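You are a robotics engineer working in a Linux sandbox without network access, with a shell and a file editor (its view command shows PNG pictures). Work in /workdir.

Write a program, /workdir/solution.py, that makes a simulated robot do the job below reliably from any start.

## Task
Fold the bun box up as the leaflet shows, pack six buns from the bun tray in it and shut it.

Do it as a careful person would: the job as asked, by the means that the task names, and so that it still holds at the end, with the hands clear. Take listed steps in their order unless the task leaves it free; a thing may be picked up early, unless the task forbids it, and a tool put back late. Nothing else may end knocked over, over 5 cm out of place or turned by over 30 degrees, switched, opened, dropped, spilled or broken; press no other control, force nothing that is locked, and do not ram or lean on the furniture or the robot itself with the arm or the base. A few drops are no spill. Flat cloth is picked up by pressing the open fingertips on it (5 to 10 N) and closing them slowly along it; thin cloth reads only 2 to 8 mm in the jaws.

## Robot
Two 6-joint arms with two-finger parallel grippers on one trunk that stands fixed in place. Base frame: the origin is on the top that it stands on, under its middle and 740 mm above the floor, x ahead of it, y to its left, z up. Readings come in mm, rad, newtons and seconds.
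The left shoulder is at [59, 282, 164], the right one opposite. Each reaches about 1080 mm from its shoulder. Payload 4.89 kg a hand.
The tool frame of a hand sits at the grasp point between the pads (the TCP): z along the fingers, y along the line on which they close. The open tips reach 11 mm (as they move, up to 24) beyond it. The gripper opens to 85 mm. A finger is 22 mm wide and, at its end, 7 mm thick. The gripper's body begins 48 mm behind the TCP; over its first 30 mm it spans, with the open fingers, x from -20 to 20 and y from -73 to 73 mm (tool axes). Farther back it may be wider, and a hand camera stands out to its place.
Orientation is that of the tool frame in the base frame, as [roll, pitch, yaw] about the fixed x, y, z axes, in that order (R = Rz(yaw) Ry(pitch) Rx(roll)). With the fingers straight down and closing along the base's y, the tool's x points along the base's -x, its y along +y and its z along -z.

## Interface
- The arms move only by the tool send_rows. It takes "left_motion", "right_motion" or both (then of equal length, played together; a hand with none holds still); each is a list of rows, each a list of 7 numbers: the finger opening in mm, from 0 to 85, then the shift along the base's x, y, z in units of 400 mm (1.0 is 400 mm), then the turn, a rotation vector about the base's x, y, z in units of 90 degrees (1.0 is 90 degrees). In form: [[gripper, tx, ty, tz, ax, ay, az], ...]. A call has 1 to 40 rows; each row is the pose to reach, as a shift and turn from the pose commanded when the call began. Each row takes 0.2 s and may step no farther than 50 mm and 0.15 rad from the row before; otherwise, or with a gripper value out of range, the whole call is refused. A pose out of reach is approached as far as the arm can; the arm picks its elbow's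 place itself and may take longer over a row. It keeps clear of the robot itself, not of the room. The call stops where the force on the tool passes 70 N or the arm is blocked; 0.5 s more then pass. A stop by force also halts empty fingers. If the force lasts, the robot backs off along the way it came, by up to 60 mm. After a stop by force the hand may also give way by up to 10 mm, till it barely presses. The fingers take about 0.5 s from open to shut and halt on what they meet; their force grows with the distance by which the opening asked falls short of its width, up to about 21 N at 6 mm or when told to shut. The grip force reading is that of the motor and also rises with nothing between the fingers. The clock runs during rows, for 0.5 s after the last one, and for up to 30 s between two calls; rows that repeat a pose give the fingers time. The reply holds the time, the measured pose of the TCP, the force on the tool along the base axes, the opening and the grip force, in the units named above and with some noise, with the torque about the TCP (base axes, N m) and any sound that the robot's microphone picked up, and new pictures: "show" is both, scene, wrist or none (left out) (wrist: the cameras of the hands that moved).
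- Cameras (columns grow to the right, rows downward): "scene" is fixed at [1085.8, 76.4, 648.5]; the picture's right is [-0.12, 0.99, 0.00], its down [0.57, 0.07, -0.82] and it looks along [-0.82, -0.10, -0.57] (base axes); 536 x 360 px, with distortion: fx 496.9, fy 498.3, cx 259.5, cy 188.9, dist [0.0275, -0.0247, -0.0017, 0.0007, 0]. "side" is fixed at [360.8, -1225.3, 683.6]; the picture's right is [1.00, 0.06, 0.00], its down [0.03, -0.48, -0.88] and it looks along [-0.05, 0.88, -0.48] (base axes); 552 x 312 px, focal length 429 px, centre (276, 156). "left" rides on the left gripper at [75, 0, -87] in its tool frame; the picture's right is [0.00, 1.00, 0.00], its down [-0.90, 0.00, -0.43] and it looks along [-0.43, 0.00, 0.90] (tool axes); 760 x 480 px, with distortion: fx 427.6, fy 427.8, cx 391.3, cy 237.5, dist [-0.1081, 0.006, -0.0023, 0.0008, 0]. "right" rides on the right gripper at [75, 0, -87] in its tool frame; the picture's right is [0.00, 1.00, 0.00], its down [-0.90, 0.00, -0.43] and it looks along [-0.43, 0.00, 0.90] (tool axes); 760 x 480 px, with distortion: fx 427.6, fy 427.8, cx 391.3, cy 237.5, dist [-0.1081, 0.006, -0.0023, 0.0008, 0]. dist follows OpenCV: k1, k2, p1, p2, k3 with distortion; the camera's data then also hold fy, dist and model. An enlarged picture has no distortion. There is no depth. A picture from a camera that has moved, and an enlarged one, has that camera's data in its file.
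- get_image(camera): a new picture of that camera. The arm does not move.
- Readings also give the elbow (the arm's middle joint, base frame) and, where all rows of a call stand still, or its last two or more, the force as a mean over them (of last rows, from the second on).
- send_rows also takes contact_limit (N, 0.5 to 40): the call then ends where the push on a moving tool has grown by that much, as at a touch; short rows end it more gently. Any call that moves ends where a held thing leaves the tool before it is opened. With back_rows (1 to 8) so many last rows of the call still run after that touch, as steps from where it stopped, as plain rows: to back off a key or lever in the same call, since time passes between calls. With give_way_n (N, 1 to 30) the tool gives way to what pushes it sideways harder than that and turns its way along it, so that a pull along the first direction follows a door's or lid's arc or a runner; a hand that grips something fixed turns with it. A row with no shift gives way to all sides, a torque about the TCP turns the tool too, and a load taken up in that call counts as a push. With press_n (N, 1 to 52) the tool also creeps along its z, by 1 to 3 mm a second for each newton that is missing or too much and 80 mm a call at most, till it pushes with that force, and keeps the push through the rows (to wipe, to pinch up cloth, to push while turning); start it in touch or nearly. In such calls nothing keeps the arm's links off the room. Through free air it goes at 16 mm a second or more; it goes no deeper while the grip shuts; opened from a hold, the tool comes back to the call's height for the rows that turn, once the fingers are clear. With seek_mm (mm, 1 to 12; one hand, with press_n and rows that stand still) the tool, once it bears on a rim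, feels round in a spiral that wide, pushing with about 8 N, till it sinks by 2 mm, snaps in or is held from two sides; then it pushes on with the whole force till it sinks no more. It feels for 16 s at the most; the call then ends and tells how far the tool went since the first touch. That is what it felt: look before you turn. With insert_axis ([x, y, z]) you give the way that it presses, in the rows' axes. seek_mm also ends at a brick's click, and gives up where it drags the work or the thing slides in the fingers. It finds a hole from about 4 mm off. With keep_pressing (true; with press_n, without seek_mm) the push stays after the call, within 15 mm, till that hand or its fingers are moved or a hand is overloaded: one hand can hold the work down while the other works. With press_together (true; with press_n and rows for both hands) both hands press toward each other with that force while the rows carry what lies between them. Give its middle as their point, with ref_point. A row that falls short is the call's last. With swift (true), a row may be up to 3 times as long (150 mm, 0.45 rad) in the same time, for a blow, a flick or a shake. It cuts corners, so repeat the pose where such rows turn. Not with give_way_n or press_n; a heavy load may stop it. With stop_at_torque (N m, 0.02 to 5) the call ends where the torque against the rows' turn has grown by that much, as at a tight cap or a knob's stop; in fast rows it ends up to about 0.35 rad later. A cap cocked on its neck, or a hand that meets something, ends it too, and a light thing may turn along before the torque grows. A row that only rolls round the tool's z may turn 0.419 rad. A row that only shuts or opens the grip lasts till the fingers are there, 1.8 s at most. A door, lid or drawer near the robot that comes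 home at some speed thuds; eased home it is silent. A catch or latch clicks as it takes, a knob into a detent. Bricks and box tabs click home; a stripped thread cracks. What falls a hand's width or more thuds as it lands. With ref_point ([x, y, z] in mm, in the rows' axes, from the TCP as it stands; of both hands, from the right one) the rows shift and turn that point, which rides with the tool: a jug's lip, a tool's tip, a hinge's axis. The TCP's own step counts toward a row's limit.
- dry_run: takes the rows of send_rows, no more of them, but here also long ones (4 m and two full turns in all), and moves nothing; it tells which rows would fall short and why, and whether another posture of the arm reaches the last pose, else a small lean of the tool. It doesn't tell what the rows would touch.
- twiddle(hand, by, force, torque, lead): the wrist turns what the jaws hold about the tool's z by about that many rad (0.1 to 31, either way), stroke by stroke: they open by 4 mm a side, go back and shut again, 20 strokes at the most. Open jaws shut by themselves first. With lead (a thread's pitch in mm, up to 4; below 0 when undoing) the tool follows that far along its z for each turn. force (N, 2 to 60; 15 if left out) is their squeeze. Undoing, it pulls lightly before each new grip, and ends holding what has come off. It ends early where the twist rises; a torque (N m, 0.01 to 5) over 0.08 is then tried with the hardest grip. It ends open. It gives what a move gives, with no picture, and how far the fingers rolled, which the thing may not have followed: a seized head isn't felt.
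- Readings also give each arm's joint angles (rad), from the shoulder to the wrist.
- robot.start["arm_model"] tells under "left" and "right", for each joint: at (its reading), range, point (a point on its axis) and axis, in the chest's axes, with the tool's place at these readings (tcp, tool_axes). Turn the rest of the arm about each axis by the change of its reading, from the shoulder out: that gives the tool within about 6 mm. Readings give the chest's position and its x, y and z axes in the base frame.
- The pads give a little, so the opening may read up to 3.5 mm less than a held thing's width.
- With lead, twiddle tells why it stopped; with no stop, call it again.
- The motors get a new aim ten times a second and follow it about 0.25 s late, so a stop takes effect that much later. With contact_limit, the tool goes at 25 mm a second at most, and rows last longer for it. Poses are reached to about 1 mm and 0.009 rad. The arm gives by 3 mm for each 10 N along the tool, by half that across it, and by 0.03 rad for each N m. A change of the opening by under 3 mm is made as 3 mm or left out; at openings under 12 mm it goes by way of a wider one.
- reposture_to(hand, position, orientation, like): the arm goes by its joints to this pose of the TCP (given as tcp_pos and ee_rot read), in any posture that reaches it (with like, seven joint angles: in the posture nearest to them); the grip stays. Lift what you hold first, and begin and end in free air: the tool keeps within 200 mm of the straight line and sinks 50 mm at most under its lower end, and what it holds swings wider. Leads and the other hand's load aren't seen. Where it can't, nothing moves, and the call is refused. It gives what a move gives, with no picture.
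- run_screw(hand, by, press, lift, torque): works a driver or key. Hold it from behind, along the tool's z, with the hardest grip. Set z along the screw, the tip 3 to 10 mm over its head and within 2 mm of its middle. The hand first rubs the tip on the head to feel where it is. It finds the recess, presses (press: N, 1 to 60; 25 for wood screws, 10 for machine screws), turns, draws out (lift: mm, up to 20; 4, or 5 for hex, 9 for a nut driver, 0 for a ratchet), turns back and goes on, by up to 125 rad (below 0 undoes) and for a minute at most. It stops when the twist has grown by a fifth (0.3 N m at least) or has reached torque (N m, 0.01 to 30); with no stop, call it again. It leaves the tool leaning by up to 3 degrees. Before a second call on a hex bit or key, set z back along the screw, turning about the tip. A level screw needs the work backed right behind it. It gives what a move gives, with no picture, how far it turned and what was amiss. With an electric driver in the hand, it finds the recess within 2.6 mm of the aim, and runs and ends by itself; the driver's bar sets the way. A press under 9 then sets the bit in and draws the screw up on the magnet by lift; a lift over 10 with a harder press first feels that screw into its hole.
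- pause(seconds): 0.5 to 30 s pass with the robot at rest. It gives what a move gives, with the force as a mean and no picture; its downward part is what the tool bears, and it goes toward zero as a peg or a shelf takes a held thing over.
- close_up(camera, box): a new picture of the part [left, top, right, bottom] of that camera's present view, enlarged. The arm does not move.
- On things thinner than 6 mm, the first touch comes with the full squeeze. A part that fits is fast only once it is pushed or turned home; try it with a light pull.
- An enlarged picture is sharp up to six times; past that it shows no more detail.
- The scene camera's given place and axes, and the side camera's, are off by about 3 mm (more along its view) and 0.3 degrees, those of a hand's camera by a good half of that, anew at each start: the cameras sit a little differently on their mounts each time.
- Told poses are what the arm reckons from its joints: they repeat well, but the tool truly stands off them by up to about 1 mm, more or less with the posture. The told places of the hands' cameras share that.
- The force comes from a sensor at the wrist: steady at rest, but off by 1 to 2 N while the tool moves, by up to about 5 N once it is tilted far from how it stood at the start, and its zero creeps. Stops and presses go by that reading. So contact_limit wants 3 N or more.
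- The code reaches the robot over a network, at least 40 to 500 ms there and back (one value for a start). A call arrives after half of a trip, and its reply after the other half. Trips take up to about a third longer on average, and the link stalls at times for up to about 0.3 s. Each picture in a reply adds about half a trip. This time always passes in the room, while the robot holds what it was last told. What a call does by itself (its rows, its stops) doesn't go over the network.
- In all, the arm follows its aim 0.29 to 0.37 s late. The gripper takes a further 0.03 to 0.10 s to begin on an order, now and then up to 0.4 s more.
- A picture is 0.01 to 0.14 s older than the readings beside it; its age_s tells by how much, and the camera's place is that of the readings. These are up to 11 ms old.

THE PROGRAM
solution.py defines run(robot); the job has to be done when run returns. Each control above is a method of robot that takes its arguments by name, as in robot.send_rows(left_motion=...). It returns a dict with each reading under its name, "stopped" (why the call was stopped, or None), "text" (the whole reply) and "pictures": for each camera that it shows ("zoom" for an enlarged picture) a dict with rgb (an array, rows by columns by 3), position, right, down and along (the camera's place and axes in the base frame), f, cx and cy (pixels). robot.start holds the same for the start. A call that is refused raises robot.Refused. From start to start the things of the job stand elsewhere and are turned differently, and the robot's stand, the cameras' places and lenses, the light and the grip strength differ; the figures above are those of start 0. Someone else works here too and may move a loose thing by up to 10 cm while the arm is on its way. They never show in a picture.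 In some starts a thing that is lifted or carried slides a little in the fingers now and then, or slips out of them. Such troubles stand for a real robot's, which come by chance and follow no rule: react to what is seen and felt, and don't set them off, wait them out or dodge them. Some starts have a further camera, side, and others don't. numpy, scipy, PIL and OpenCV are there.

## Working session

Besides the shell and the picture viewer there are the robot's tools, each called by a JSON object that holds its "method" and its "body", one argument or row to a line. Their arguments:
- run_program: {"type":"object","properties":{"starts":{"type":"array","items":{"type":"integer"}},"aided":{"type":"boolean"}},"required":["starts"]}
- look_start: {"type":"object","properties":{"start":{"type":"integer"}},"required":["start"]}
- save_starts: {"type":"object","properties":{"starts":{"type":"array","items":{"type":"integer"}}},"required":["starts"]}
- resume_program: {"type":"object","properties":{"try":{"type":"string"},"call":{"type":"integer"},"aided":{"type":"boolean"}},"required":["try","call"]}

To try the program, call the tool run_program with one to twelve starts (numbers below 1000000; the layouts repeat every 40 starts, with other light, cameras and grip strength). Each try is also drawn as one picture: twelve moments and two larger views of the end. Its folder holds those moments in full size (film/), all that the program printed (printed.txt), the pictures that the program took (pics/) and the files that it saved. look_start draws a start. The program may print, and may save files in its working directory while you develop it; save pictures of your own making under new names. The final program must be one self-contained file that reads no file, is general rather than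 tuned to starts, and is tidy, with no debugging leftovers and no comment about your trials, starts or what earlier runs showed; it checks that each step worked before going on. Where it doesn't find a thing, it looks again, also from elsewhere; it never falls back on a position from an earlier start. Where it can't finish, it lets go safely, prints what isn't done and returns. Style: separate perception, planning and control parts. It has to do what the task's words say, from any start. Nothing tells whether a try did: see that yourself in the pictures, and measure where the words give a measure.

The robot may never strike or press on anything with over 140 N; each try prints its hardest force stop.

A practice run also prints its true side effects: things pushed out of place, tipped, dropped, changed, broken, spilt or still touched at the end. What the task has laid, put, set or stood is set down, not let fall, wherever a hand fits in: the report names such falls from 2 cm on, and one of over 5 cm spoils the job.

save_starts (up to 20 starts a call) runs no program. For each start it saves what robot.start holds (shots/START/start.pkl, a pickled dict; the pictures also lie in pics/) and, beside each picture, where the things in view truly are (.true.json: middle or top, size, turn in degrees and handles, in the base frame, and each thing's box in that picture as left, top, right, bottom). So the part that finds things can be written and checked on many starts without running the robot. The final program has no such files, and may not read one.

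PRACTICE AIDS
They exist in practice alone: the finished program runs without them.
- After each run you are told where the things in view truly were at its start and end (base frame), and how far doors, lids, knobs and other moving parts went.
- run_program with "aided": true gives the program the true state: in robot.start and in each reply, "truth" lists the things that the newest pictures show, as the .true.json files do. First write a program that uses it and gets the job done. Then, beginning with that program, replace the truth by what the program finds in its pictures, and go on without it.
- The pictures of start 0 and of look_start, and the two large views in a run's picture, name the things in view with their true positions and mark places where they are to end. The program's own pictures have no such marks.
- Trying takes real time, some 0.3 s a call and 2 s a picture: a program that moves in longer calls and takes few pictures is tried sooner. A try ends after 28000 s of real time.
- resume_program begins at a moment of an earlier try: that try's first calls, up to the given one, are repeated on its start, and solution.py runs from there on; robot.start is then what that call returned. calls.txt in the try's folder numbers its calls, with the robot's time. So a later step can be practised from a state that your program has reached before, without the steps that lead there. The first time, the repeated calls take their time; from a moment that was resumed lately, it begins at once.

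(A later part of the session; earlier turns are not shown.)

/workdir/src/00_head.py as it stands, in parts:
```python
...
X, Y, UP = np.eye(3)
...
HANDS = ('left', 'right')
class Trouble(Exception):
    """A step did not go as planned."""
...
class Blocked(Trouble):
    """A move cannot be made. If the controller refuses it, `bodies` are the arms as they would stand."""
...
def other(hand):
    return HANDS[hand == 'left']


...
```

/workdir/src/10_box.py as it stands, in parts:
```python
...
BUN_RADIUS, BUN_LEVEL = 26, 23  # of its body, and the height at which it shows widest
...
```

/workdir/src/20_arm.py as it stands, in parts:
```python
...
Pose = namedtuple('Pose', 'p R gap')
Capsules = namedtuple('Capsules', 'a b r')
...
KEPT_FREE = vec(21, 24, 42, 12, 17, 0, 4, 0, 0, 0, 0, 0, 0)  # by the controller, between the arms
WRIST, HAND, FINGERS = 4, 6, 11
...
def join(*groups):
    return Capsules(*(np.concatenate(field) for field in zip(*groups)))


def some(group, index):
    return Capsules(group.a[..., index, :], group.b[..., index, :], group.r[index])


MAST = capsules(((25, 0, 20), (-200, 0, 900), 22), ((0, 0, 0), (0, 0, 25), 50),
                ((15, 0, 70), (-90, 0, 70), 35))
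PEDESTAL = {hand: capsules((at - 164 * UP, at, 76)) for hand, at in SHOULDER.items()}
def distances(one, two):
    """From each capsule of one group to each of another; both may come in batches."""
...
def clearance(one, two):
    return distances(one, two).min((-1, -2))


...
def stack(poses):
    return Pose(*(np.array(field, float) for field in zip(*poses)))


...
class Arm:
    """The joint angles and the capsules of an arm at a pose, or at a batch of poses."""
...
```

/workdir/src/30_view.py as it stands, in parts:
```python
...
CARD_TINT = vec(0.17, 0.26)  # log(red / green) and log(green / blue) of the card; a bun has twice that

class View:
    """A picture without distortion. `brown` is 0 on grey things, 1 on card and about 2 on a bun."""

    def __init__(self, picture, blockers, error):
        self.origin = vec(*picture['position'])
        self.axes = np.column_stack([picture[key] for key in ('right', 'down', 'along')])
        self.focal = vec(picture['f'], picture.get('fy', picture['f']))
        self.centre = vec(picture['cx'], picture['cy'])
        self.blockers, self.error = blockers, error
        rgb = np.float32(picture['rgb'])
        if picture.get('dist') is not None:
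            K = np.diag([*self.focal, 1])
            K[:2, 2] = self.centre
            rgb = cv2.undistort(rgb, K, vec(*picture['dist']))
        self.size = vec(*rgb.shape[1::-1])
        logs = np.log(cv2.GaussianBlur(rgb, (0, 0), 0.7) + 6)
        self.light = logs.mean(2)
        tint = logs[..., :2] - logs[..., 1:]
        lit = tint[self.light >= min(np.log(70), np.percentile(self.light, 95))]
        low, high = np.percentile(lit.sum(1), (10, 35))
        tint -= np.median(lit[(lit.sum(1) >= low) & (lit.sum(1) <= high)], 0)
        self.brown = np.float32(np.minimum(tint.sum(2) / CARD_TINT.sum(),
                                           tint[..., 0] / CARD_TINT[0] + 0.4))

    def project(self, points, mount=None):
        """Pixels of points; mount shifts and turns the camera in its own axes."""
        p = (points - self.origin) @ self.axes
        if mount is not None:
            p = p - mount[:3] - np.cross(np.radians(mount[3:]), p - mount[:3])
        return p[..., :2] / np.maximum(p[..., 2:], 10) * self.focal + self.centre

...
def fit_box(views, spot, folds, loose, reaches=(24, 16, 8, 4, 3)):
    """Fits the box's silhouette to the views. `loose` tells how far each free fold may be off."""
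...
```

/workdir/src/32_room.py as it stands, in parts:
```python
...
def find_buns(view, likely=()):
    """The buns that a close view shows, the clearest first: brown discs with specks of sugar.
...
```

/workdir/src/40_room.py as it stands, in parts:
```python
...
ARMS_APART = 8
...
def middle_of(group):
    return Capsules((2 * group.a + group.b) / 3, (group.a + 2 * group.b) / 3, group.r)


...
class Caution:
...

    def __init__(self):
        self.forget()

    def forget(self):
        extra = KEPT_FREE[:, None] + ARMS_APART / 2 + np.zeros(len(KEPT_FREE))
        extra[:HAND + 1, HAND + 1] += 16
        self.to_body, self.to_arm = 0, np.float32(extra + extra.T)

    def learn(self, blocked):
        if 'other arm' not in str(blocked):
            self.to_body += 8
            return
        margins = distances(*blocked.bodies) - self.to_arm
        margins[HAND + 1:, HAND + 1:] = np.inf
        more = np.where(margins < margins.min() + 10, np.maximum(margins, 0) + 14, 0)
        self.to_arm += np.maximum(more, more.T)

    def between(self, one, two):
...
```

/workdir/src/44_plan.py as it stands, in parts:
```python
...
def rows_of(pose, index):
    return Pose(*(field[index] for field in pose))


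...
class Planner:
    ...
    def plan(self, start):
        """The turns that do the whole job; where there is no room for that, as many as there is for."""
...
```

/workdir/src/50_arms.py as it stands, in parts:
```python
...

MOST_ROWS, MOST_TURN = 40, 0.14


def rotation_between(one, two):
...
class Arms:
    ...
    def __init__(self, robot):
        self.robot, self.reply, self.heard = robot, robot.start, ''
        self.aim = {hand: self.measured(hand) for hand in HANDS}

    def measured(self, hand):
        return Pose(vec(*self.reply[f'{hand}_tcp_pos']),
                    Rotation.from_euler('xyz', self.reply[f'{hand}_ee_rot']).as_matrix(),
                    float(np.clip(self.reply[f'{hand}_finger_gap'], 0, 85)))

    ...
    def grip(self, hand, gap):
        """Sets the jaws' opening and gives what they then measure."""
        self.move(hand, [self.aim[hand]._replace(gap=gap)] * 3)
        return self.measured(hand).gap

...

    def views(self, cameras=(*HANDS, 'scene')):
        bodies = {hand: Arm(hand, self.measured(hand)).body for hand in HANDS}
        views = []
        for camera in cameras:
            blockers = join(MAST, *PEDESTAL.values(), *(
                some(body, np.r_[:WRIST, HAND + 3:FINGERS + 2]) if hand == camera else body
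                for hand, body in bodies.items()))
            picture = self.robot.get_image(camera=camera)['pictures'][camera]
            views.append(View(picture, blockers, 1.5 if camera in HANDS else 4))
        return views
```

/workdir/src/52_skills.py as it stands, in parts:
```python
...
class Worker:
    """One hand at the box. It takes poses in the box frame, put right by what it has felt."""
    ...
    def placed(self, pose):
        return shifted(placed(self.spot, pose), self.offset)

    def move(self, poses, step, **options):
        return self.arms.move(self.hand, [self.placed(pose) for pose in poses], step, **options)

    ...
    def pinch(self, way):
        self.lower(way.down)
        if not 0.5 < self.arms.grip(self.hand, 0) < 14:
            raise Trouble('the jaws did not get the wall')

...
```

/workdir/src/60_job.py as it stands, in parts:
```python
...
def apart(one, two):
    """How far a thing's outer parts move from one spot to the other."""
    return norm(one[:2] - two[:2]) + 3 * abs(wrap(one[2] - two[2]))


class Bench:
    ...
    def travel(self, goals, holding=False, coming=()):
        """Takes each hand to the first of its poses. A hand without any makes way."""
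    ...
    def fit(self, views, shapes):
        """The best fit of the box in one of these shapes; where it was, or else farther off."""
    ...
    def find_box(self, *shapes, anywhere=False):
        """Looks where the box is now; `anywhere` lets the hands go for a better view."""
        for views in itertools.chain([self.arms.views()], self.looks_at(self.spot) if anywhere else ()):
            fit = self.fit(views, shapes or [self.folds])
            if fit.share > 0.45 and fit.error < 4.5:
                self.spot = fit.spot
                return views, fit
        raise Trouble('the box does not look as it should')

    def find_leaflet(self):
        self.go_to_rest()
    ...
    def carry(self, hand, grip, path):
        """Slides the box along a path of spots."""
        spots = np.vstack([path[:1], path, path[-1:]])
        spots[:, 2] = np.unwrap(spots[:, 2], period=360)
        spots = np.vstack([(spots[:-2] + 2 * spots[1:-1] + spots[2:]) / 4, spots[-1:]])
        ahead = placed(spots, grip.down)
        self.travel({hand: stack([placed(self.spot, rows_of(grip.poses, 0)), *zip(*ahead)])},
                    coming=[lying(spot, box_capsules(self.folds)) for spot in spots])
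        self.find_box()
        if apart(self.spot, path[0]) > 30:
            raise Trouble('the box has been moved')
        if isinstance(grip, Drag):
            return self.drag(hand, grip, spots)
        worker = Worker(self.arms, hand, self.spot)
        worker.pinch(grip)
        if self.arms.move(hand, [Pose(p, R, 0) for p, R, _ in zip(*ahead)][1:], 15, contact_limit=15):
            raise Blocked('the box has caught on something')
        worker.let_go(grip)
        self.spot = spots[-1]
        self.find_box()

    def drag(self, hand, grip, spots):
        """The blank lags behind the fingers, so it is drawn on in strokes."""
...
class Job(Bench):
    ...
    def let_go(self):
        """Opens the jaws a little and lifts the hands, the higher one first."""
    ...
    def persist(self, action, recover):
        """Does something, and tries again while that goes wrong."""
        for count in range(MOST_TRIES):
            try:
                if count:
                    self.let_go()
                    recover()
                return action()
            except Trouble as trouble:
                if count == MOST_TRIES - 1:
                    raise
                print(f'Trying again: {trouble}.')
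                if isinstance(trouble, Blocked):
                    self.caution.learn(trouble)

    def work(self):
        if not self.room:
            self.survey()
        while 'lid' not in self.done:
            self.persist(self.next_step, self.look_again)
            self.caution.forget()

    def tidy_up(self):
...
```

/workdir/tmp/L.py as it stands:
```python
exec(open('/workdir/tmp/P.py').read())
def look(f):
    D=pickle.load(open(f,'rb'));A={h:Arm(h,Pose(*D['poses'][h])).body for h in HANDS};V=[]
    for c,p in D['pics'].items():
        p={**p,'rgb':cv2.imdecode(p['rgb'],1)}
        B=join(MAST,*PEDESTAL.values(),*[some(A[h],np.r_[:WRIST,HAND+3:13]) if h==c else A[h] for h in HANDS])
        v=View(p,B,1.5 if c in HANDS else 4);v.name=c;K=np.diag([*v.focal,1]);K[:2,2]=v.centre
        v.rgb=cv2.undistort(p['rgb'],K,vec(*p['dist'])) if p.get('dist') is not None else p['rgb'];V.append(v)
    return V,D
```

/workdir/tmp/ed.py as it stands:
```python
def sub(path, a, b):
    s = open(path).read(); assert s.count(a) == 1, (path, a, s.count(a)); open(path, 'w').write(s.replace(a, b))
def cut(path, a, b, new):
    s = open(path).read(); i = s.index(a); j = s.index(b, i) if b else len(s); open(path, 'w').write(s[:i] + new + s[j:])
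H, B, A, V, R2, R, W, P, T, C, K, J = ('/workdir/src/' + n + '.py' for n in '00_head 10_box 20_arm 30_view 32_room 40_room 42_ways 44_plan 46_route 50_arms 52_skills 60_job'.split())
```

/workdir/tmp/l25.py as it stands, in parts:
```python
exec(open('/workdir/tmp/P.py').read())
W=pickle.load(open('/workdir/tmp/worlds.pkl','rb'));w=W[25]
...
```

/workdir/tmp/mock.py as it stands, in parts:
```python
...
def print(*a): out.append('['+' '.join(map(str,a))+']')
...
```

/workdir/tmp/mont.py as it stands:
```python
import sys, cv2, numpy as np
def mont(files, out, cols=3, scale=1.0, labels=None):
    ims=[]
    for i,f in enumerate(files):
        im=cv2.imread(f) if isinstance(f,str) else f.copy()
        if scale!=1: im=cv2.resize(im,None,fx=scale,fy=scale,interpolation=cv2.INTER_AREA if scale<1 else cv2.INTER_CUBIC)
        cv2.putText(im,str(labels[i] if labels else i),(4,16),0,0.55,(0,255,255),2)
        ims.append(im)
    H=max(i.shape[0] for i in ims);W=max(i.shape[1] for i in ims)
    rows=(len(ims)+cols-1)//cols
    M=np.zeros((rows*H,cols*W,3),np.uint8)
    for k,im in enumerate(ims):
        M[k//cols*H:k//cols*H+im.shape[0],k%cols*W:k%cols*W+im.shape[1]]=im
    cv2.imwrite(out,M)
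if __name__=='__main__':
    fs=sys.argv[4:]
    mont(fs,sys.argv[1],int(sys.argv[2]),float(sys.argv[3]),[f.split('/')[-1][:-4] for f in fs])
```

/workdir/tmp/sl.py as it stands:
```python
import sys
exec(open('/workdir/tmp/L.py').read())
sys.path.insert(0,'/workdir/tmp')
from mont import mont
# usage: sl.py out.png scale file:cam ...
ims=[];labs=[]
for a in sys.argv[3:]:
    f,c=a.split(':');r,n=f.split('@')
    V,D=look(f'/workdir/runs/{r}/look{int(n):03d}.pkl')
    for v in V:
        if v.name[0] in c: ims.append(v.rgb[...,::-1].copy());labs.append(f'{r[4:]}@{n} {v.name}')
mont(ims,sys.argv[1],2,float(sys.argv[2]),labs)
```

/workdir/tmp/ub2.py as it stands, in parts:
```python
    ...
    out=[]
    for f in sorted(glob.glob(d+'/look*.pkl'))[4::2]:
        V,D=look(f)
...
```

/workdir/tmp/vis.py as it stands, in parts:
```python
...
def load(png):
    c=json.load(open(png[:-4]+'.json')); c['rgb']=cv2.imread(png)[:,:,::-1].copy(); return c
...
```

```bash
cd /workdir && python3 tmp/sl.py tmp/a.png 0.8 066_start415@5:lrs 066_start415@7:l; grep -h " fit " runs/06[3-6]_*/log.txt | awk '{for(i=1;i<=NF;i++) if($i=="sd") print $(i+1)}' | sort -n | awk '{b=($1<2.5?"<2.5":$1<3?"<3":$1<3.5?"<3.5":$1<4?"<4":$1<4.5?"<4.5":$1<8?"<8":">8"); c[b]++} END{for(k in c) print k,c[k]}' | sort; grep -c "does not look" runs/06[3-6]_*/log.txt | grep -v ":0"
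```

```text
<2.5 2419
<3 481
<3.5 237
<4 83
<4.5 8
<8 6
>8 67
runs/063_start293/log.txt:1
runs/063_start295/log.txt:1
runs/064_start347/log.txt:1
runs/066_start415/log.txt:7
```

View /workdir/tmp/a.png

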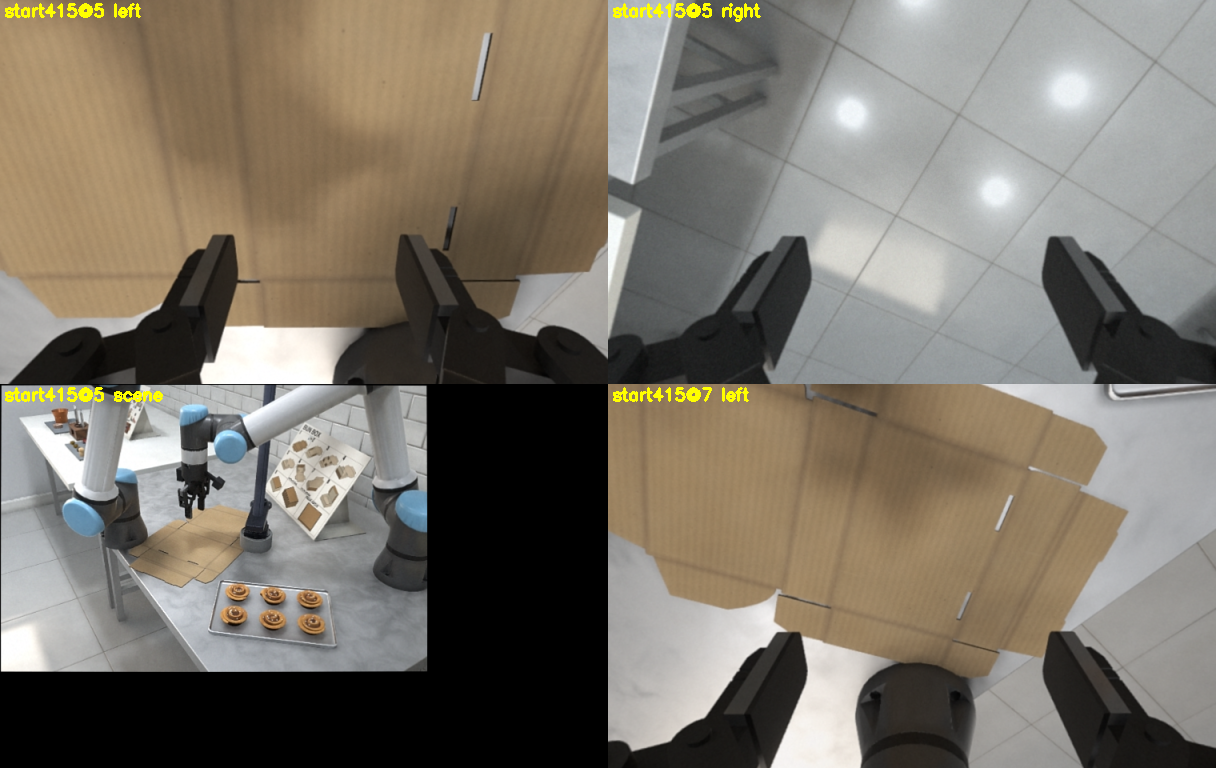

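```bash
cd /workdir && cat > tmp/wb.py <<'E'
exec(open('/workdir/tmp/P.py').read())
import glob
def grey(rgb):
    logs = np.log(cv2.GaussianBlur(np.float32(rgb), (0, 0), 0.7) + 6)[::3,::3]
    light = logs.mean(2); tint = logs[..., :2] - logs[..., 1:]
    lit = tint[light >= min(np.log(70), np.percentile(light, 95))]
    low, high = np.percentile(lit.sum(1), (10, 35))
    return np.median(lit[(lit.sum(1) >= low) & (lit.sum(1) <= high)], 0)
for d in sorted(glob.glob('/workdir/runs/066_*'))[:12]+sorted(glob.glob('/workdir/runs/063_start29[35]')):
    G={}
    for f in sorted(glob.glob(d+'/look*.pkl')):
        D=pickle.load(open(f,'rb'))
        for c,p in D['pics'].items(): G.setdefault(c,[]).append(grey(cv2.imdecode(p['rgb'],1)).sum()/CARD_TINT.sum())
    print(d[-3:],' | '.join(f"{c[0]} first {np.round(g[:3],2).tolist()} pct {np.percentile(g,(0,10,50,75,90,100)).round(2).tolist()}".replace(', ',' ') for c,g in G.items()))
E
python3 tmp/wb.py
```

```text
401 l first [0.39 0.26 0.3] pct [0.25 0.29 0.35 0.46 0.55 0.86] | r first [0.26 0.21 0.2] pct [0.16 0.19 0.24 0.28 0.31 0.71] | s first [0.25 0.25 0.24] pct [0.22 0.23 0.24 0.24 0.24 0.25]
402 l first [-0.09 -0.12 -0.11] pct [-0.13 -0.13 -0.11 -0.1 -0.08 -0.05] | r first [-0.04 -0.07 -0.06] pct [-0.12 -0.09 -0.06 -0.05 -0.03 0.02] | s first [-0.13 -0.14 -0.13] pct [-0.15 -0.15 -0.14 -0.13 -0.13 -0.13]
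403 l first [0.16 0.1 0.12] pct [0.1 0.11 0.14 0.18 0.21 0.34] | r first [0.13 0.1 0.11] pct [0.08 0.09 0.11 0.13 0.14 0.21] | s first [0.15 0.15 0.16] pct [0.14 0.14 0.15 0.15 0.15 0.16]
404 l first [-0.09 -0.11 -0.1] pct [-0.12 -0.11 -0.08 -0.07 -0.01 0.85] | r first [-0.37 -0.39 -0.4] pct [-0.44 -0.43 -0.39 -0.37 -0.36 -0.35] | s first [-0.1 -0.09 -0.09] pct [-0.1 -0.09 -0.09 -0.09 -0.08 -0.08]
406 l first [-0.01 -0.03 -0.0] pct [-0.05 -0.04 0.0 0.02 0.04 0.33] | r first [0.01 -0.01 0.01] pct [-0.04 -0.03 -0.01 0.01 0.03 0.97] | s first [0.14 0.11 0.12] pct [0.1 0.11 0.11 0.12 0.12 0.14]
413 l first [0.25 0.09 0.07] pct [0.05 0.07 0.13 0.18 0.23 0.31] | r first [0.32 0.23 0.19] pct [0.16 0.16 0.22 0.28 0.32 0.36] | s first [0.33 0.33 0.33] pct [0.32 0.32 0.33 0.33 0.33 0.33]
415 l first [-0.03 -0.04 -0.0] pct [-0.04 -0.0 0.22 0.77 0.94 0.96] | r first [-0.06 -0.1 -0.11] pct [-0.11 -0.08 -0.07 -0.07 -0.07 -0.06] | s first [-0.11 -0.1 -0.1] pct [-0.11 -0.1 -0.1 -0.09 -0.09 -0.09]
420 l first [0.14 -0.0 0.06] pct [-0.28 -0.0 0.02 0.1 0.17 0.54] | r first [-0.03 -0.08 -0.12] pct [-0.21 -0.16 -0.11 -0.04 0.05 0.71] | s first [0.18 0.18 0.18] pct [0.16 0.17 0.18 0.18 0.18 0.19]
423 l first [-0.04 -0.03 0.0] pct [-0.04 -0.03 0.02 0.09 0.24 0.95] | r first [-0.1 -0.09 -0.04] pct [-0.19 -0.17 -0.12 -0.09 -0.07 0.79] | s first [0.11 0.08 0.08] pct [0.05 0.06 0.08 0.08 0.09 0.11]
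427 l first [0.22 0.22 0.22] pct [0.19 0.2 0.24 0.26 0.28 1.22] | r first [0.59 0.56 0.58] pct [0.55 0.56 0.59 0.61 0.64 0.66] | s first [0.12 0.13 0.13] pct [0.11 0.11 0.13 0.13 0.13 0.14]
431 l first [0.23 0.23 0.23] pct [0.2 0.23 0.24 0.29 0.31 0.34] | r first [0.28 0.25 0.26] pct [0.22 0.24 0.28 0.29 0.31 0.36] | s first [0.16 0.16 0.15] pct [0.15 0.16 0.17 0.17 0.18 0.18]
434 l first [0.06 0.05 0.05] pct [0.04 0.05 0.05 0.06 0.08 0.16] | r first [0.06 0.05 0.02] pct [-0.01 -0.0 0.01 0.03 0.05 0.11] | s first [-0.05 -0.05 -0.05] pct [-0.05 -0.05 -0.05 -0.05 -0.05 -0.05]
293 l first [-0.41 -0.43 -0.41] pct [-0.45 -0.43 -0.39 -0.36 -0.3 0.56] | r first [-0.03 -0.15 -0.15] pct [-0.17 -0.15 -0.13 -0.11 -0.05 0.82] | s first [-0.15 -0.14 -0.14] pct [-0.16 -0.15 -0.15 -0.14 -0.14 -0.14]
295 l first [0.07 0.03 0.04] pct [0.0 0.02 0.03 0.05 0.1 0.15] | r first [0.23 0.21 0.22] pct [0.17 0.19 0.21 0.23 0.25 0.26] | s first [0.18 0.19 0.19] pct [0.17 0.18 0.18 0.18 0.19 0.19]
```

```bash
cd /workdir/tmp && python3 - <<'E'
from ed import *
sub(V,'''class View:
    """A picture without distortion. `brown` is 0 on grey things, 1 on card and about 2 on a bun."""

    def __init__(self, picture, blockers, error):
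''','''def grey_tint(tint, light, earlier):
    """The tint of the grey things in a picture. Where card fills it, the camera's earlier tints tell."""
    lit = tint[light >= min(np.log(70), np.percentile(light, 95))]
    low, high = np.percentile(lit.sum(1), (10, 35))
    grey = np.median(lit[(lit.sum(1) >= low) & (lit.sum(1) <= high)], 0)
    usual = np.median(earlier or [grey], 0)
    return grey if (grey - usual).sum() < 0.3 * CARD_TINT.sum() else usual


class View:
    """A picture without distortion. `brown` is 0 on grey things, 1 on card and about 2 on a bun."""

    def __init__(self, picture, blockers, error, greys=()):
''')
sub(V,'''        lit = tint[self.light >= min(np.log(70), np.percentile(self.light, 95))]
        low, high = np.percentile(lit.sum(1), (10, 35))
        tint -= np.median(lit[(lit.sum(1) >= low) & (lit.sum(1) <= high)], 0)
''','''        self.grey = grey_tint(tint, self.light, greys)
        tint -= self.grey
''')
sub(C,'''        self.aim = {hand: self.measured(hand) for hand in HANDS}
''','''        self.aim = {hand: self.measured(hand) for hand in HANDS}
        self.greys = {camera: [] for camera in CAMERAS}
''')
sub(C,'''MOST_ROWS, MOST_TURN = 40, 0.14
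''','''MOST_ROWS, MOST_TURN = 40, 0.14
CAMERAS = (*HANDS, 'scene')
''')
sub(C,"cameras=(*HANDS, 'scene')","cameras=CAMERAS")
sub(C,'''            views.append(View(picture, blockers, 1.5 if camera in HANDS else 4))
''','''            views.append(View(picture, blockers, 1.5 if camera in HANDS else 4, self.greys[camera]))
            self.greys[camera].append(views[-1].grey)
''')
sub(J,'''        """Looks where the box is now; `anywhere` lets the hands go for a better view."""
''','''        """Looks where the box is now; `anywhere` lets the hands go for a better view.

        Without that, a coarse view is enough if it shows the box where it is known to be.
        """
''')
sub(J,'''                return views, fit
        raise Trouble('the box does not look as it should')''','''                return views, fit
            if not anywhere and fit.share > 0.55 and apart(fit.spot, self.spot) < min(2 * fit.error, 22):
                return views, fit
        raise Trouble('the box does not look as it should')''')
sub(J,'''        if isinstance(grip, Drag):
            return self.drag(hand, grip, spots)
        worker = Worker(self.arms, hand, self.spot)
        worker.pinch(grip)
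        if self.arms.move(hand, [Pose(p, R, 0) for p, R, _ in zip(*ahead)][1:], 15, contact_limit=15):
            raise Blocked('the box has caught on something')
        worker.let_go(grip)
        self.spot = spots[-1]
        self.find_box()
''','''        (self.drag if isinstance(grip, Drag) else self.tow)(hand, grip, spots)
        self.find_box(anywhere=True)

    def tow(self, hand, grip, spots):
        worker = Worker(self.arms, hand, self.spot)
        worker.pinch(grip)
        if self.arms.move(hand, [placed(spot, grip.down)._replace(gap=0) for spot in spots[1:]], 15,
                          contact_limit=15):
            raise Blocked('the box has caught on something')
        worker.let_go(grip)
        self.spot = spots[-1]
''')
sub(J,'''        ahead = placed(spots, grip.down)
        self.travel({hand: stack([placed(self.spot, rows_of(grip.poses, 0)), *zip(*ahead)])},
''','''        self.travel({hand: stack([placed(self.spot, rows_of(grip.poses, 0)), *zip(*placed(spots, grip.down))])},
''')
E
cd ..; cat > tmp/wb2.py <<'E'
exec(open('/workdir/tmp/P.py').read())
import glob
def run(d):
    G={c:[] for c in ('left','right','scene')}
    for f in sorted(glob.glob(d+'/look*.pkl')):
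        D=pickle.load(open(f,'rb'));A={h:Arm(h,Pose(*D['poses'][h])).body for h in HANDS};V=[];V0=[];ch=False
        for c,p in D['pics'].items():
            p={**p,'rgb':cv2.imdecode(p['rgb'],1)}
            B=join(MAST,*PEDESTAL.values(),*[some(A[h],np.r_[:WRIST,HAND+3:13]) if h==c else A[h] for h in HANDS])
            v=View(p,B,1.5 if c in HANDS else 4,G[c]);G[c].append(v.grey);V.append(v)
            V0.append(View(p,B,v.error));ch|=(V0[-1].grey!=v.grey).any()
        if ch and D['spot'] is not None and len(V)==3:
            r=[fit_box(W,D['spot'],D['folds'],{k:3 for k in D['folds']}) for W in (V0,V)]
            print(d[-3:],f[-7:-4],' -> '.join(f'{x.spot} {x.share:.2f} {x.error:.1f}' for x in r),flush=True)
for n in sys.argv[1:]: run(glob.glob(f'/workdir/runs/06*_start{n}')[0])
E
(python3 tmp/wb2.py 415 423 293 | head -30 & python3 tmp/wb2.py 401 420 347 295; wait); ./lg 066_start413 30 58 | cut -c1-220
```

```text
401 056 [570.1 311.2 160.7] 0.78 2.2 -> [569.6 311.4 160.8] 0.77 2.2
401 057 [570.  309.7 160.6] 0.38 4.4 -> [569.  311.2 160.8] 0.36 4.5
401 059 [570.2 310.  160.8] 0.80 1.8 -> [570.3 309.7 160.8] 0.80 1.8
401 061 [569.6 310.4 160.9] 0.75 2.1 -> [569.6 310.1 161. ] 0.79 1.9
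401 063 [569.9 310.1 160.8] 0.77 2.0 -> [570.1 309.6 160.9] 0.82 1.9
401 065 [570.1 310.2 160.7] 0.77 2.0 -> [570.3 310.3 160.7] 0.76 2.0
401 071 [539.9 234.8 165.5] 0.71 3.4 -> [541.6 237.3 165.6] 0.80 2.3
420 005 [ 113.6 -239.9   41. ] 0.84 3.1 -> [ 113.2 -239.5   41.2] 0.93 2.8
420 011 [  36.9 -262.4   11.4] 0.76 2.5 -> [  36.4 -263.3   11.4] 0.88 1.8
420 012 [  35.3 -263.4   11.4] 0.91 1.8 -> [  35.2 -263.2   11.4] 0.86 1.8
420 013 [  36.1 -264.9   11. ] 0.61 2.1 -> [  36.4 -264.5   11.2] 0.60 2.3
420 055 [-192.4 -164.6  125.8] 0.86 3.1 -> [-192.4 -163.4  126.3] 0.85 3.0
420 062 [-194.2 -164.2  125.9] 0.90 2.9 -> [-194.  -163.9  126. ] 0.90 2.9
415 005 [  65.4 -203.2   72.1] 0.71 11.0 -> [  67.8 -194.7   72.3] 0.94 2.7
415 006 [  65.3 -203.2   72.1] 0.72 11.0 -> [  67.8 -194.6   72.3] 0.94 2.7
415 008 [  65.5 -203.2   72. ] 0.68 11.0 -> [  68.6 -194.6   71.8] 0.94 2.7
415 009 [  65.2 -203.3   72. ] 0.67 11.0 -> [  68.7 -194.6   71.8] 0.94 2.7
415 011 [  65.7 -203.2   72.2] 0.73 11.0 -> [  67.9 -194.8   72.3] 0.95 2.7
415 012 [  65.6 -203.3   72.2] 0.73 11.0 -> [  67.8 -194.9   72.3] 0.95 2.7
415 014 [  65.7 -203.2   72. ] 0.65 11.0 -> [  70.6 -195.3   71.8] 0.91 2.8
415 015 [  65.4 -203.2   72. ] 0.65 11.0 -> [  70.7 -195.3   71.8] 0.92 2.7
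415 017 [  65.5 -203.1   72. ] 0.64 11.0 -> [  70.4 -195.3   71.8] 0.92 2.8
415 018 [  65.4 -203.2   72. ] 0.64 11.0 -> [  70.3 -195.3   71.8] 0.92 2.7
415 020 [  65.8 -203.1   72.1] 0.73 11.0 -> [  67.8 -195.    72.3] 0.95 2.7
415 021 [  65.7 -203.2   72.2] 0.73 11.0 -> [  67.9 -194.9   72.3] 0.95 2.7
415 023 [  65.5 -203.2   72. ] 0.65 11.0 -> [  70.3 -195.    71.8] 0.91 2.8
423 005 [ 248.5 -154.6   14.8] 0.75 2.4 -> [ 247.3 -154.8   14.8] 0.92 1.8
423 006 [ 248.3 -154.4   14.8] 0.51 2.5 -> [ 247.  -154.6   14.8] 0.62 1.9
423 007 [ 248.5 -153.2   15. ] 0.70 2.4 -> [ 248.9 -153.8   15. ] 0.82 1.9
423 008 [ 249.6 -153.7   14.9] 0.46 2.5 -> [ 249.7 -153.9   14.9] 0.55 2.1
423 009 [ 248.1 -153.    14.5] 0.63 2.8 -> [ 249.  -154.8   14.6] 0.70 1.8
423 010 [ 250.8 -151.7   14.4] 0.49 2.7 -> [ 249.8 -153.2   14.6] 0.68 1.8
293 005 [  87.  -208.4   60.9] 0.76 2.9 -> [  86.5 -209.3   61. ] 0.88 2.5
293 008 [ 235.  -257.2   64.1] 0.76 2.4 -> [ 236.5 -256.5   64. ] 0.92 1.8
293 009 [ 235.2 -257.6   64.1] 0.45 2.5 -> [ 238.6 -257.1   63.9] 0.60 1.9
293 010 [ 238.1 -260.5   64. ] 0.72 2.6 -> [ 238.8 -259.    63.9] 0.90 1.9
293 018 [ 188.2 -159.2   26.1] 0.72 2.8 -> [ 186.5 -156.1   25.5] 0.78 2.4
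293 019 [ 188.6 -158.6   25.8] 0.64 2.8 -> [ 188.4 -157.3   25.4] 0.72 2.2
347 014 [254.9 -59.4  53.5] 0.70 2.6 -> [254.8 -60.   53.5] 0.82 1.9
295 006 [ 162.  -247.1   70.5] 0.70 3.1 -> [ 162.4 -244.7   70.6] 0.88 2.0
30 lift l 5 [3.1 -55.5 63.8] F [-0.1,-0.1,-0.2] g 60.5 0.2 r4: the held thing left the tool 
31 lift l 2 [3.3 -54.4 124.8] F [-0.1,-0.1,-0.8] g 60.5 0.0 
34 look7 fit [232.6 -279.9 62.4] share 0.91 sd 2.1 0.1s {}
34 PLAN right wall left cost 170 lean 0 (array([-30. ,-14.1,22.4]),36) [236.4 -280.5 61.2]
36 travel l 10 [272.1 54.9 220.1] F [0.1,-0.1,0.2] g 60.5 0.0 
37 DRY right hand would fall short: row 31,32,33 (row 31: the arm would meet the robots body; short by 10.0 mm and 0.035 rad; no clear posture reaches the last pose from here; it does with the tool turned by [-0.227,-0.0
37 LEARN the arm would meet the robots body (right hand)
37 nearest (np.int64(0),np.int64(10)) 196
38 DRY right hand would fall short: row 39,40 (row 39: the arm would meet the robots body; short by 4.0 mm and 0.035 rad; no clear posture reaches the last pose from here; it does with the tool turned by [-0.227,-0.087,0
38 LEARN the arm would meet the robots body (right hand)
38 nearest (np.int64(0),np.int64(10)) 196
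39 DRY right hand would fall short: row 39,40 (row 39: the arm would meet the robots body; short by 4.0 mm and 0.035 rad; no clear posture reaches the last pose from here; it does with the tool turned by [-0.227,-0.087,0
39 LEARN the arm would meet the robots body (right hand)
39 nearest (np.int64(0),np.int64(10)) 196
40 DRY right hand would fall short: row 39,40 (row 39: the arm would meet the robots body; short by 4.0 mm and 0.035 rad; no clear posture reaches the last pose from here; it does with the tool turned by [-0.227,-0.087,0
40 LEARN the arm would meet the robots body (right hand)
40 nearest (np.int64(0),np.int64(10)) 196
41 DRY right hand would fall short: row 39,40 (row 39: the arm would meet the robots body; short by 4.0 mm and 0.035 rad; no clear posture reaches the last pose from here; it does with the tool turned by [-0.227,-0.087,0
41 LEARN the arm would meet the robots body (right hand)
41 nearest (np.int64(0),np.int64(10)) 196
42 DRY right hand would fall short: row 39,40 (row 39: the arm would meet the robots body; short by 4.0 mm and 0.035 rad; no clear posture reaches the last pose from here; it does with the tool turned by [-0.227,-0.087,0
42 LEARN the arm would meet the robots body (right hand)
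42 nearest (np.int64(0),np.int64(10)) 196
42 Trying again: the controller refuses every way.
43 grip l 3 [272.1 54.9 220.1] F [0.6,-0.1,0.2] g 72.5 0.1 
46 look8 fit [231.3 -281.1 62.3] share 0.94 sd 2.2 0.1s {}
46 PLANNED 10 False cost 2725 145s
46 PLAN right wall left cost 73 lean 0 (array([-30. ,-44.1,22.4]),36) [231.3 -281.1 62.3]
48 travel l 17 [168.7 -35.4 175.5] F [0.4,0.6,0.2] g 0.0 29.6 
50 travel r 29 [-30.2 -44. 125.3] F [2.2,-1.5,1.3] g 0.0 28.2 
53 look9 fit [231.1 -279.2 62.3] share 0.89 sd 1.9 0.1s {}
53 look9 fit [230.6 -278.9 62.4] share 0.91 sd 1.9 0.2s {}
53 look9 fit [233.2 -278.3 63.] share 0.68 sd 2.1 0.1s {}
53 look9 fit [231.6 -279.3 62.2] share 0.54 sd 2.0 0.1s {}
53 look9 fit [231.6 -279.3 62.2] share 0.54 sd 2.1 0.1s {}
53 look9 fit [231.4 -278.9 62.2] share 0.56 sd 2.0 0.2s {}
54 lower r 6 [-30.3 -43.6 33.] F [1.6,-2.2,1.4] g 0.0 28.2 
55 press r 5 [-30.1 -44.3 28.2] F [-3.2,-0.3,29.8] g 0.0 26.6 
56 AJAR 2.6 0
57 lower l 8 [168.3 -35.1 29.1] F [0.6,0.5,0.3] O[-3,0,26] g 0.0 29.6 
58 feel_table l 7 [168.9 -34.8 24.2] F [1.3,-0.2,0.4] O[-3,0,26] g 0.0 29.4 r7: TOUCH 
```

```bash
cd /workdir && cat > tmp/rf.py <<'E'
exec(open('/workdir/tmp/P.py').read())
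import glob
N='sh up el fore w1 w2 hand palm cam k1 k2 f1 f2'.split()
for f in sorted(glob.glob('/workdir/runs/06[3-9]_*/refusals.pkl')):
    last=None
    for why,b in pickle.load(open(f,'rb')):
        if 'body' not in why: continue
        hand='right' if '(right' in why else 'left'; B=Capsules(*b[0])
        def near(G,rows):
            d=distances(some(B,rows),G); i=np.unravel_index(d.argmin(),d.shape); return f'{N[np.arange(13)[rows][i[0]]]}-{i[1]}:{d.min():.0f}'
        s=f"{f[-25:-13]} {hand} mast {near(MAST,slice(2,None))} mid {clearance(middle_of(some(B,[3])),MAST):.0f} ownped {near(PEDESTAL[hand],slice(3,None))} othped {near(PEDESTAL[other(hand)],slice(2,None))} ownsh {near(some(B,slice(2)),slice(5,None))} tcp {B.b[11]} w {B.b[5]} w1 {B.a[4]}"
        if s!=last: print(s)
        last=s
E
python3 tmp/rf.py
```

```text
066_start402 right mast el-0:178 mid 335 ownped k2-0:68 othped cam-0:578 ownsh k2-0:18 tcp [ 193.5 -312.3  106.8] w [ 270.6 -314.8  350.9] w1 [ 158.  -433.7  381.6]
066_start413 right mast el-0:160 mid 356 ownped cam-0:92 othped el-0:634 ownsh k1-0:49 tcp [ 222.5 -308.5  114.8] w [ 357.3 -378.9  320.8] w1 [ 238.  -479.5  379.1]
```

```bash
cd /workdir/tmp && python3 - <<'E'
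from ed import *
cut(R,'''    def __init__(self):
        self.forget()''','''    def learn(self, blocked):''','''    def __init__(self):
        extra = KEPT_FREE[:, None] + ARMS_APART / 2 + np.zeros(len(KEPT_FREE))
        extra[:HAND + 1, HAND + 1] += 16
        self.usual = np.float32(extra + extra.T)
        self.to_body, self.to_arm = 0, self.usual

    def is_raised(self):
        return self.to_body > 0 or (self.to_arm > self.usual).any()

    def relax(self, kept=0):
        """Keeps only this part of what was learnt."""
        self.to_body, self.to_arm = kept * self.to_body, self.usual + kept * (self.to_arm - self.usual)

''')
sub(R,"        self.to_arm += np.maximum(more, more.T)\n","        self.to_arm = self.to_arm + np.maximum(more, more.T)\n")
sub(J,'''                    self.caution.learn(trouble)

    def work''','''                    self.caution.learn(trouble)
                elif isinstance(trouble, NoRoom):
                    self.caution.relax(0.5)

    def work''')
sub(J,'''            self.caution.forget()
''','''            if self.caution.is_raised() and self.plan and self.plan[-1].then.stages:
                self.plan = []
            self.caution.relax()
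''')
E
cd ..; grep -n forget src/*.py dev/*.py; ./lg 066_start402 353 425 'BUNS|Try|PLAN|ease_down|CARRY|grip' | cut -c1-250; ./lg 066_start427 410 440 'BUNS|Try|PLAN|ease_down|CARRY|grip' | cut -c1-250
```

```text
353 PLAN bun left cost 0 lean 0 None [405.7 -59.8 68.7]
358 BUNS 3 of 0 [([381.0,167.0],[]),([343.0,285.0],[]),([301.0,207.0],[])]
359 lower l 5 [202.9 110.1 58.9] F [1.6,1.0,0.3] g 70.0 0.1 
360 ease_down l 13 [203.2 109.6 47.4] F [0.8,0.2,0.3] g 70.0 0.3 r8: TOUCH 
360 Trying again: a finger came down on something.
361 grip l 3 [203.2 109.6 47.6] F [0.9,0.4,0.4] g 82.0 0.0 
370 BUNS 0 of 0 []
375 BUNS 7 of 0 [([341.0,287.0],[]),([301.0,207.0],[]),([263.0,329.0],[]),([421.0,245.0],[]),([381.0,197.0],[]),([221.0,249.0],[]),([489.0,-63.0],[])]
375 PLANNED 3 True cost 117 3s
375 CARRY left Pinch 0 [407.2 -61.9 68.3] [382.2 -61.9 68.3]
382 grip l 3 [-99.1 -0. 60.] F [1.3,0.7,0.2] g 2.9 22.7 
384 grip l 3 [-108.5 21.5 60.1] F [1.4,1.2,-0.4] g 36.0 0.2 
388 PLAN bun left cost 106 lean 0 None [382.2 -61.9 68.3]
391 BUNS 0 of 0 []
391 Trying again: the bun has been moved.
392 grip l 3 [38.3 -99.5 124.8] F [0.3,0.6,0.0] g 82.0 0.0 
400 BUNS 0 of 0 []
405 BUNS 7 of 0 [([341.0,287.0],[]),([301.0,207.0],[]),([263.0,329.0],[]),([421.0,245.0],[]),([221.0,249.0],[]),([381.0,197.0],[]),([469.0,-55.0],[])]
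405 PLANNED 3 True cost 160 0s
405 PLAN bun left cost 74 lean 0 None [383.1 -62.9 68.4]
408 BUNS 0 of 0 []
408 Trying again: the bun has been moved.
409 grip l 3 [39.3 -76.6 125.2] F [1.0,1.0,0.5] g 82.0 0.1 
417 BUNS 0 of 0 []
422 BUNS 6 of 0 [([263.0,331.0],[]),([223.0,251.0],[]),([341.0,289.0],[]),([301.0,209.0],[]),([421.0,247.0],[]),([381.0,201.0],[])]
422 PLANNED 3 True cost 41 0s
422 PLAN bun left cost 0 lean 0 None [382.5 -62.7 68.6]
425 BUNS 4 of 0 [([345.0,287.0],[]),([385.0,199.0],[]),([423.0,245.0],[]),([267.0,329.0],[])]
410 PLAN bun right cost 124 lean 0 None [232.8 -133.7 -16.3]
415 BUNS 2 of 0 [([367.0,135.0],[]),([451.0,171.0],[])]
416 lower r 5 [53.4 296. 57.1] F [0.5,0.7,-0.4] g 69.9 0.1 
417 ease_down r 12 [53.1 296.3 43.5] F [0.3,0.3,0.7] g 69.9 0.4 r9: TOUCH 
417 Trying again: a finger came down on something.
418 grip r 3 [53.1 296.3 43.6] F [0.1,0.1,0.3] g 82.1 0.1 
432 BUNS 0 of 0 []
437 BUNS 6 of 0 [([413.0,257.0],[]),([529.0,209.0],[]),([387.0,161.0],[]),([331.0,221.0],[]),([447.0,175.0],[]),([495.0,291.0],[])]
437 PLANNED 2 True cost 130 1s
437 PLAN bun right cost 2 lean 0 None [233.1 -134.3 -16.3]
```

```bash
cd /workdir && grep -n "BUNS 7" -B3 runs/066_start402/log.txt | cut -c1-150 | head; ls runs/066_start402/look*.pkl | wc -l; python3 - <<'E'
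import pickle,glob
for f in sorted(glob.glob('/workdir/runs/066_start402/look*.pkl')):
    c=pickle.load(open(f,'rb'))['call']
    if c in (375,405,422): print(f,c)
E
```

```text
322-[370|875|1348] look37 fit [407.2 -61.9  68.3] share 0.95 sd 1.9  0.5s {}
323-[370|875|1348] BUNS 0 of 0 []
324-[372|882|1351]    looks_at/travel l 11 [239.1 230.7 240.2] F [1.4, 0.1, 0.1] O [-0.5, 0.9, 0.2] g 85.2 0.0  
325:[375|882|1355] BUNS 7 of 0 [([341.0, 287.0], []), ([301.0, 207.0], []), ([263.0, 329.0], []), ([421.0, 245.0], []), ([381.0, 197.0], []), ([221.0,
--
344-[400|917|1408] look43 fit [383.1 -62.9  68.4] share 0.94 sd 1.9  0.4s {}
345-[400|917|1408] BUNS 0 of 0 []
346-[402|923|1411]    looks_at/travel l 11 [247.7 213.2 239.7] F [1.8, 0.7, -0.1] O [-0.3, 0.9, 0.1] g 84.8 0.0  
347:[405|923|1417] BUNS 7 of 0 [([341.0, 287.0], []), ([301.0, 207.0], []), ([263.0, 329.0], []), ([421.0, 245.0], []), ([221.0, 249.0], []), ([381.0,
63
/workdir/runs/066_start402/look038.pkl 375
/workdir/runs/066_start402/look044.pkl 405
/workdir/runs/066_start402/look048.pkl 422
```

```bash
cd /workdir && cat > tmp/ph.py <<'E'
exec(open('/workdir/tmp/L.py').read())
ims=[]
for n in (38,44):
    V,D=look(f'/workdir/runs/066_start402/look{n:03d}.pkl'); v=V[0]; im=np.ascontiguousarray(v.rgb[...,::-1])
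    for b in find_buns(v):
        p=v.project(b+BUN_LEVEL*UP); cv2.circle(im,tuple(np.int_(p).tolist()),6,(0,255,0),2); print(b,p,v.origin)
    ims.append(np.vstack([im,cv2.applyColorMap(np.uint8(np.clip(v.brown,0,2.5)*100),cv2.COLORMAP_JET)]))
cv2.imwrite('/workdir/tmp/a.png',cv2.resize(np.hstack(ims),None,fx=.8,fy=.8))
E
python3 tmp/ph.py
```

```text
[341. 287.   0.] [443.6 225.2] [206.1 245.5 327.4]
[301. 207.   0.] [338.2 175.4] [206.1 245.5 327.4]
[263. 329.   0.] [509.7 123.3] [206.1 245.5 327.4]
[421. 245.   0.] [389.6 310.3] [206.1 245.5 327.4]
[381. 197.   0.] [330.9 269.7] [206.1 245.5 327.4]
[221. 249.   0.] [395.9  58. ] [206.1 245.5 327.4]
[489. -63.   0.] [ 56.9 370.8] [206.1 245.5 327.4]
[341. 287.   0.] [443.5 230.5] [200.6 246.1 326.7]
[301. 207.   0.] [338.6 181.4] [200.6 246.1 326.7]
[263. 329.   0.] [509.3 129.9] [200.6 246.1 326.7]
[421. 245.   0.] [389.9 314.6] [200.6 246.1 326.7]
[221. 249.   0.] [395.9  65.4] [200.6 246.1 326.7]
[381. 197.   0.] [331.5 274.5] [200.6 246.1 326.7]
[469. -55.   0.] [ 61.1 357.4] [200.6 246.1 326.7]
```

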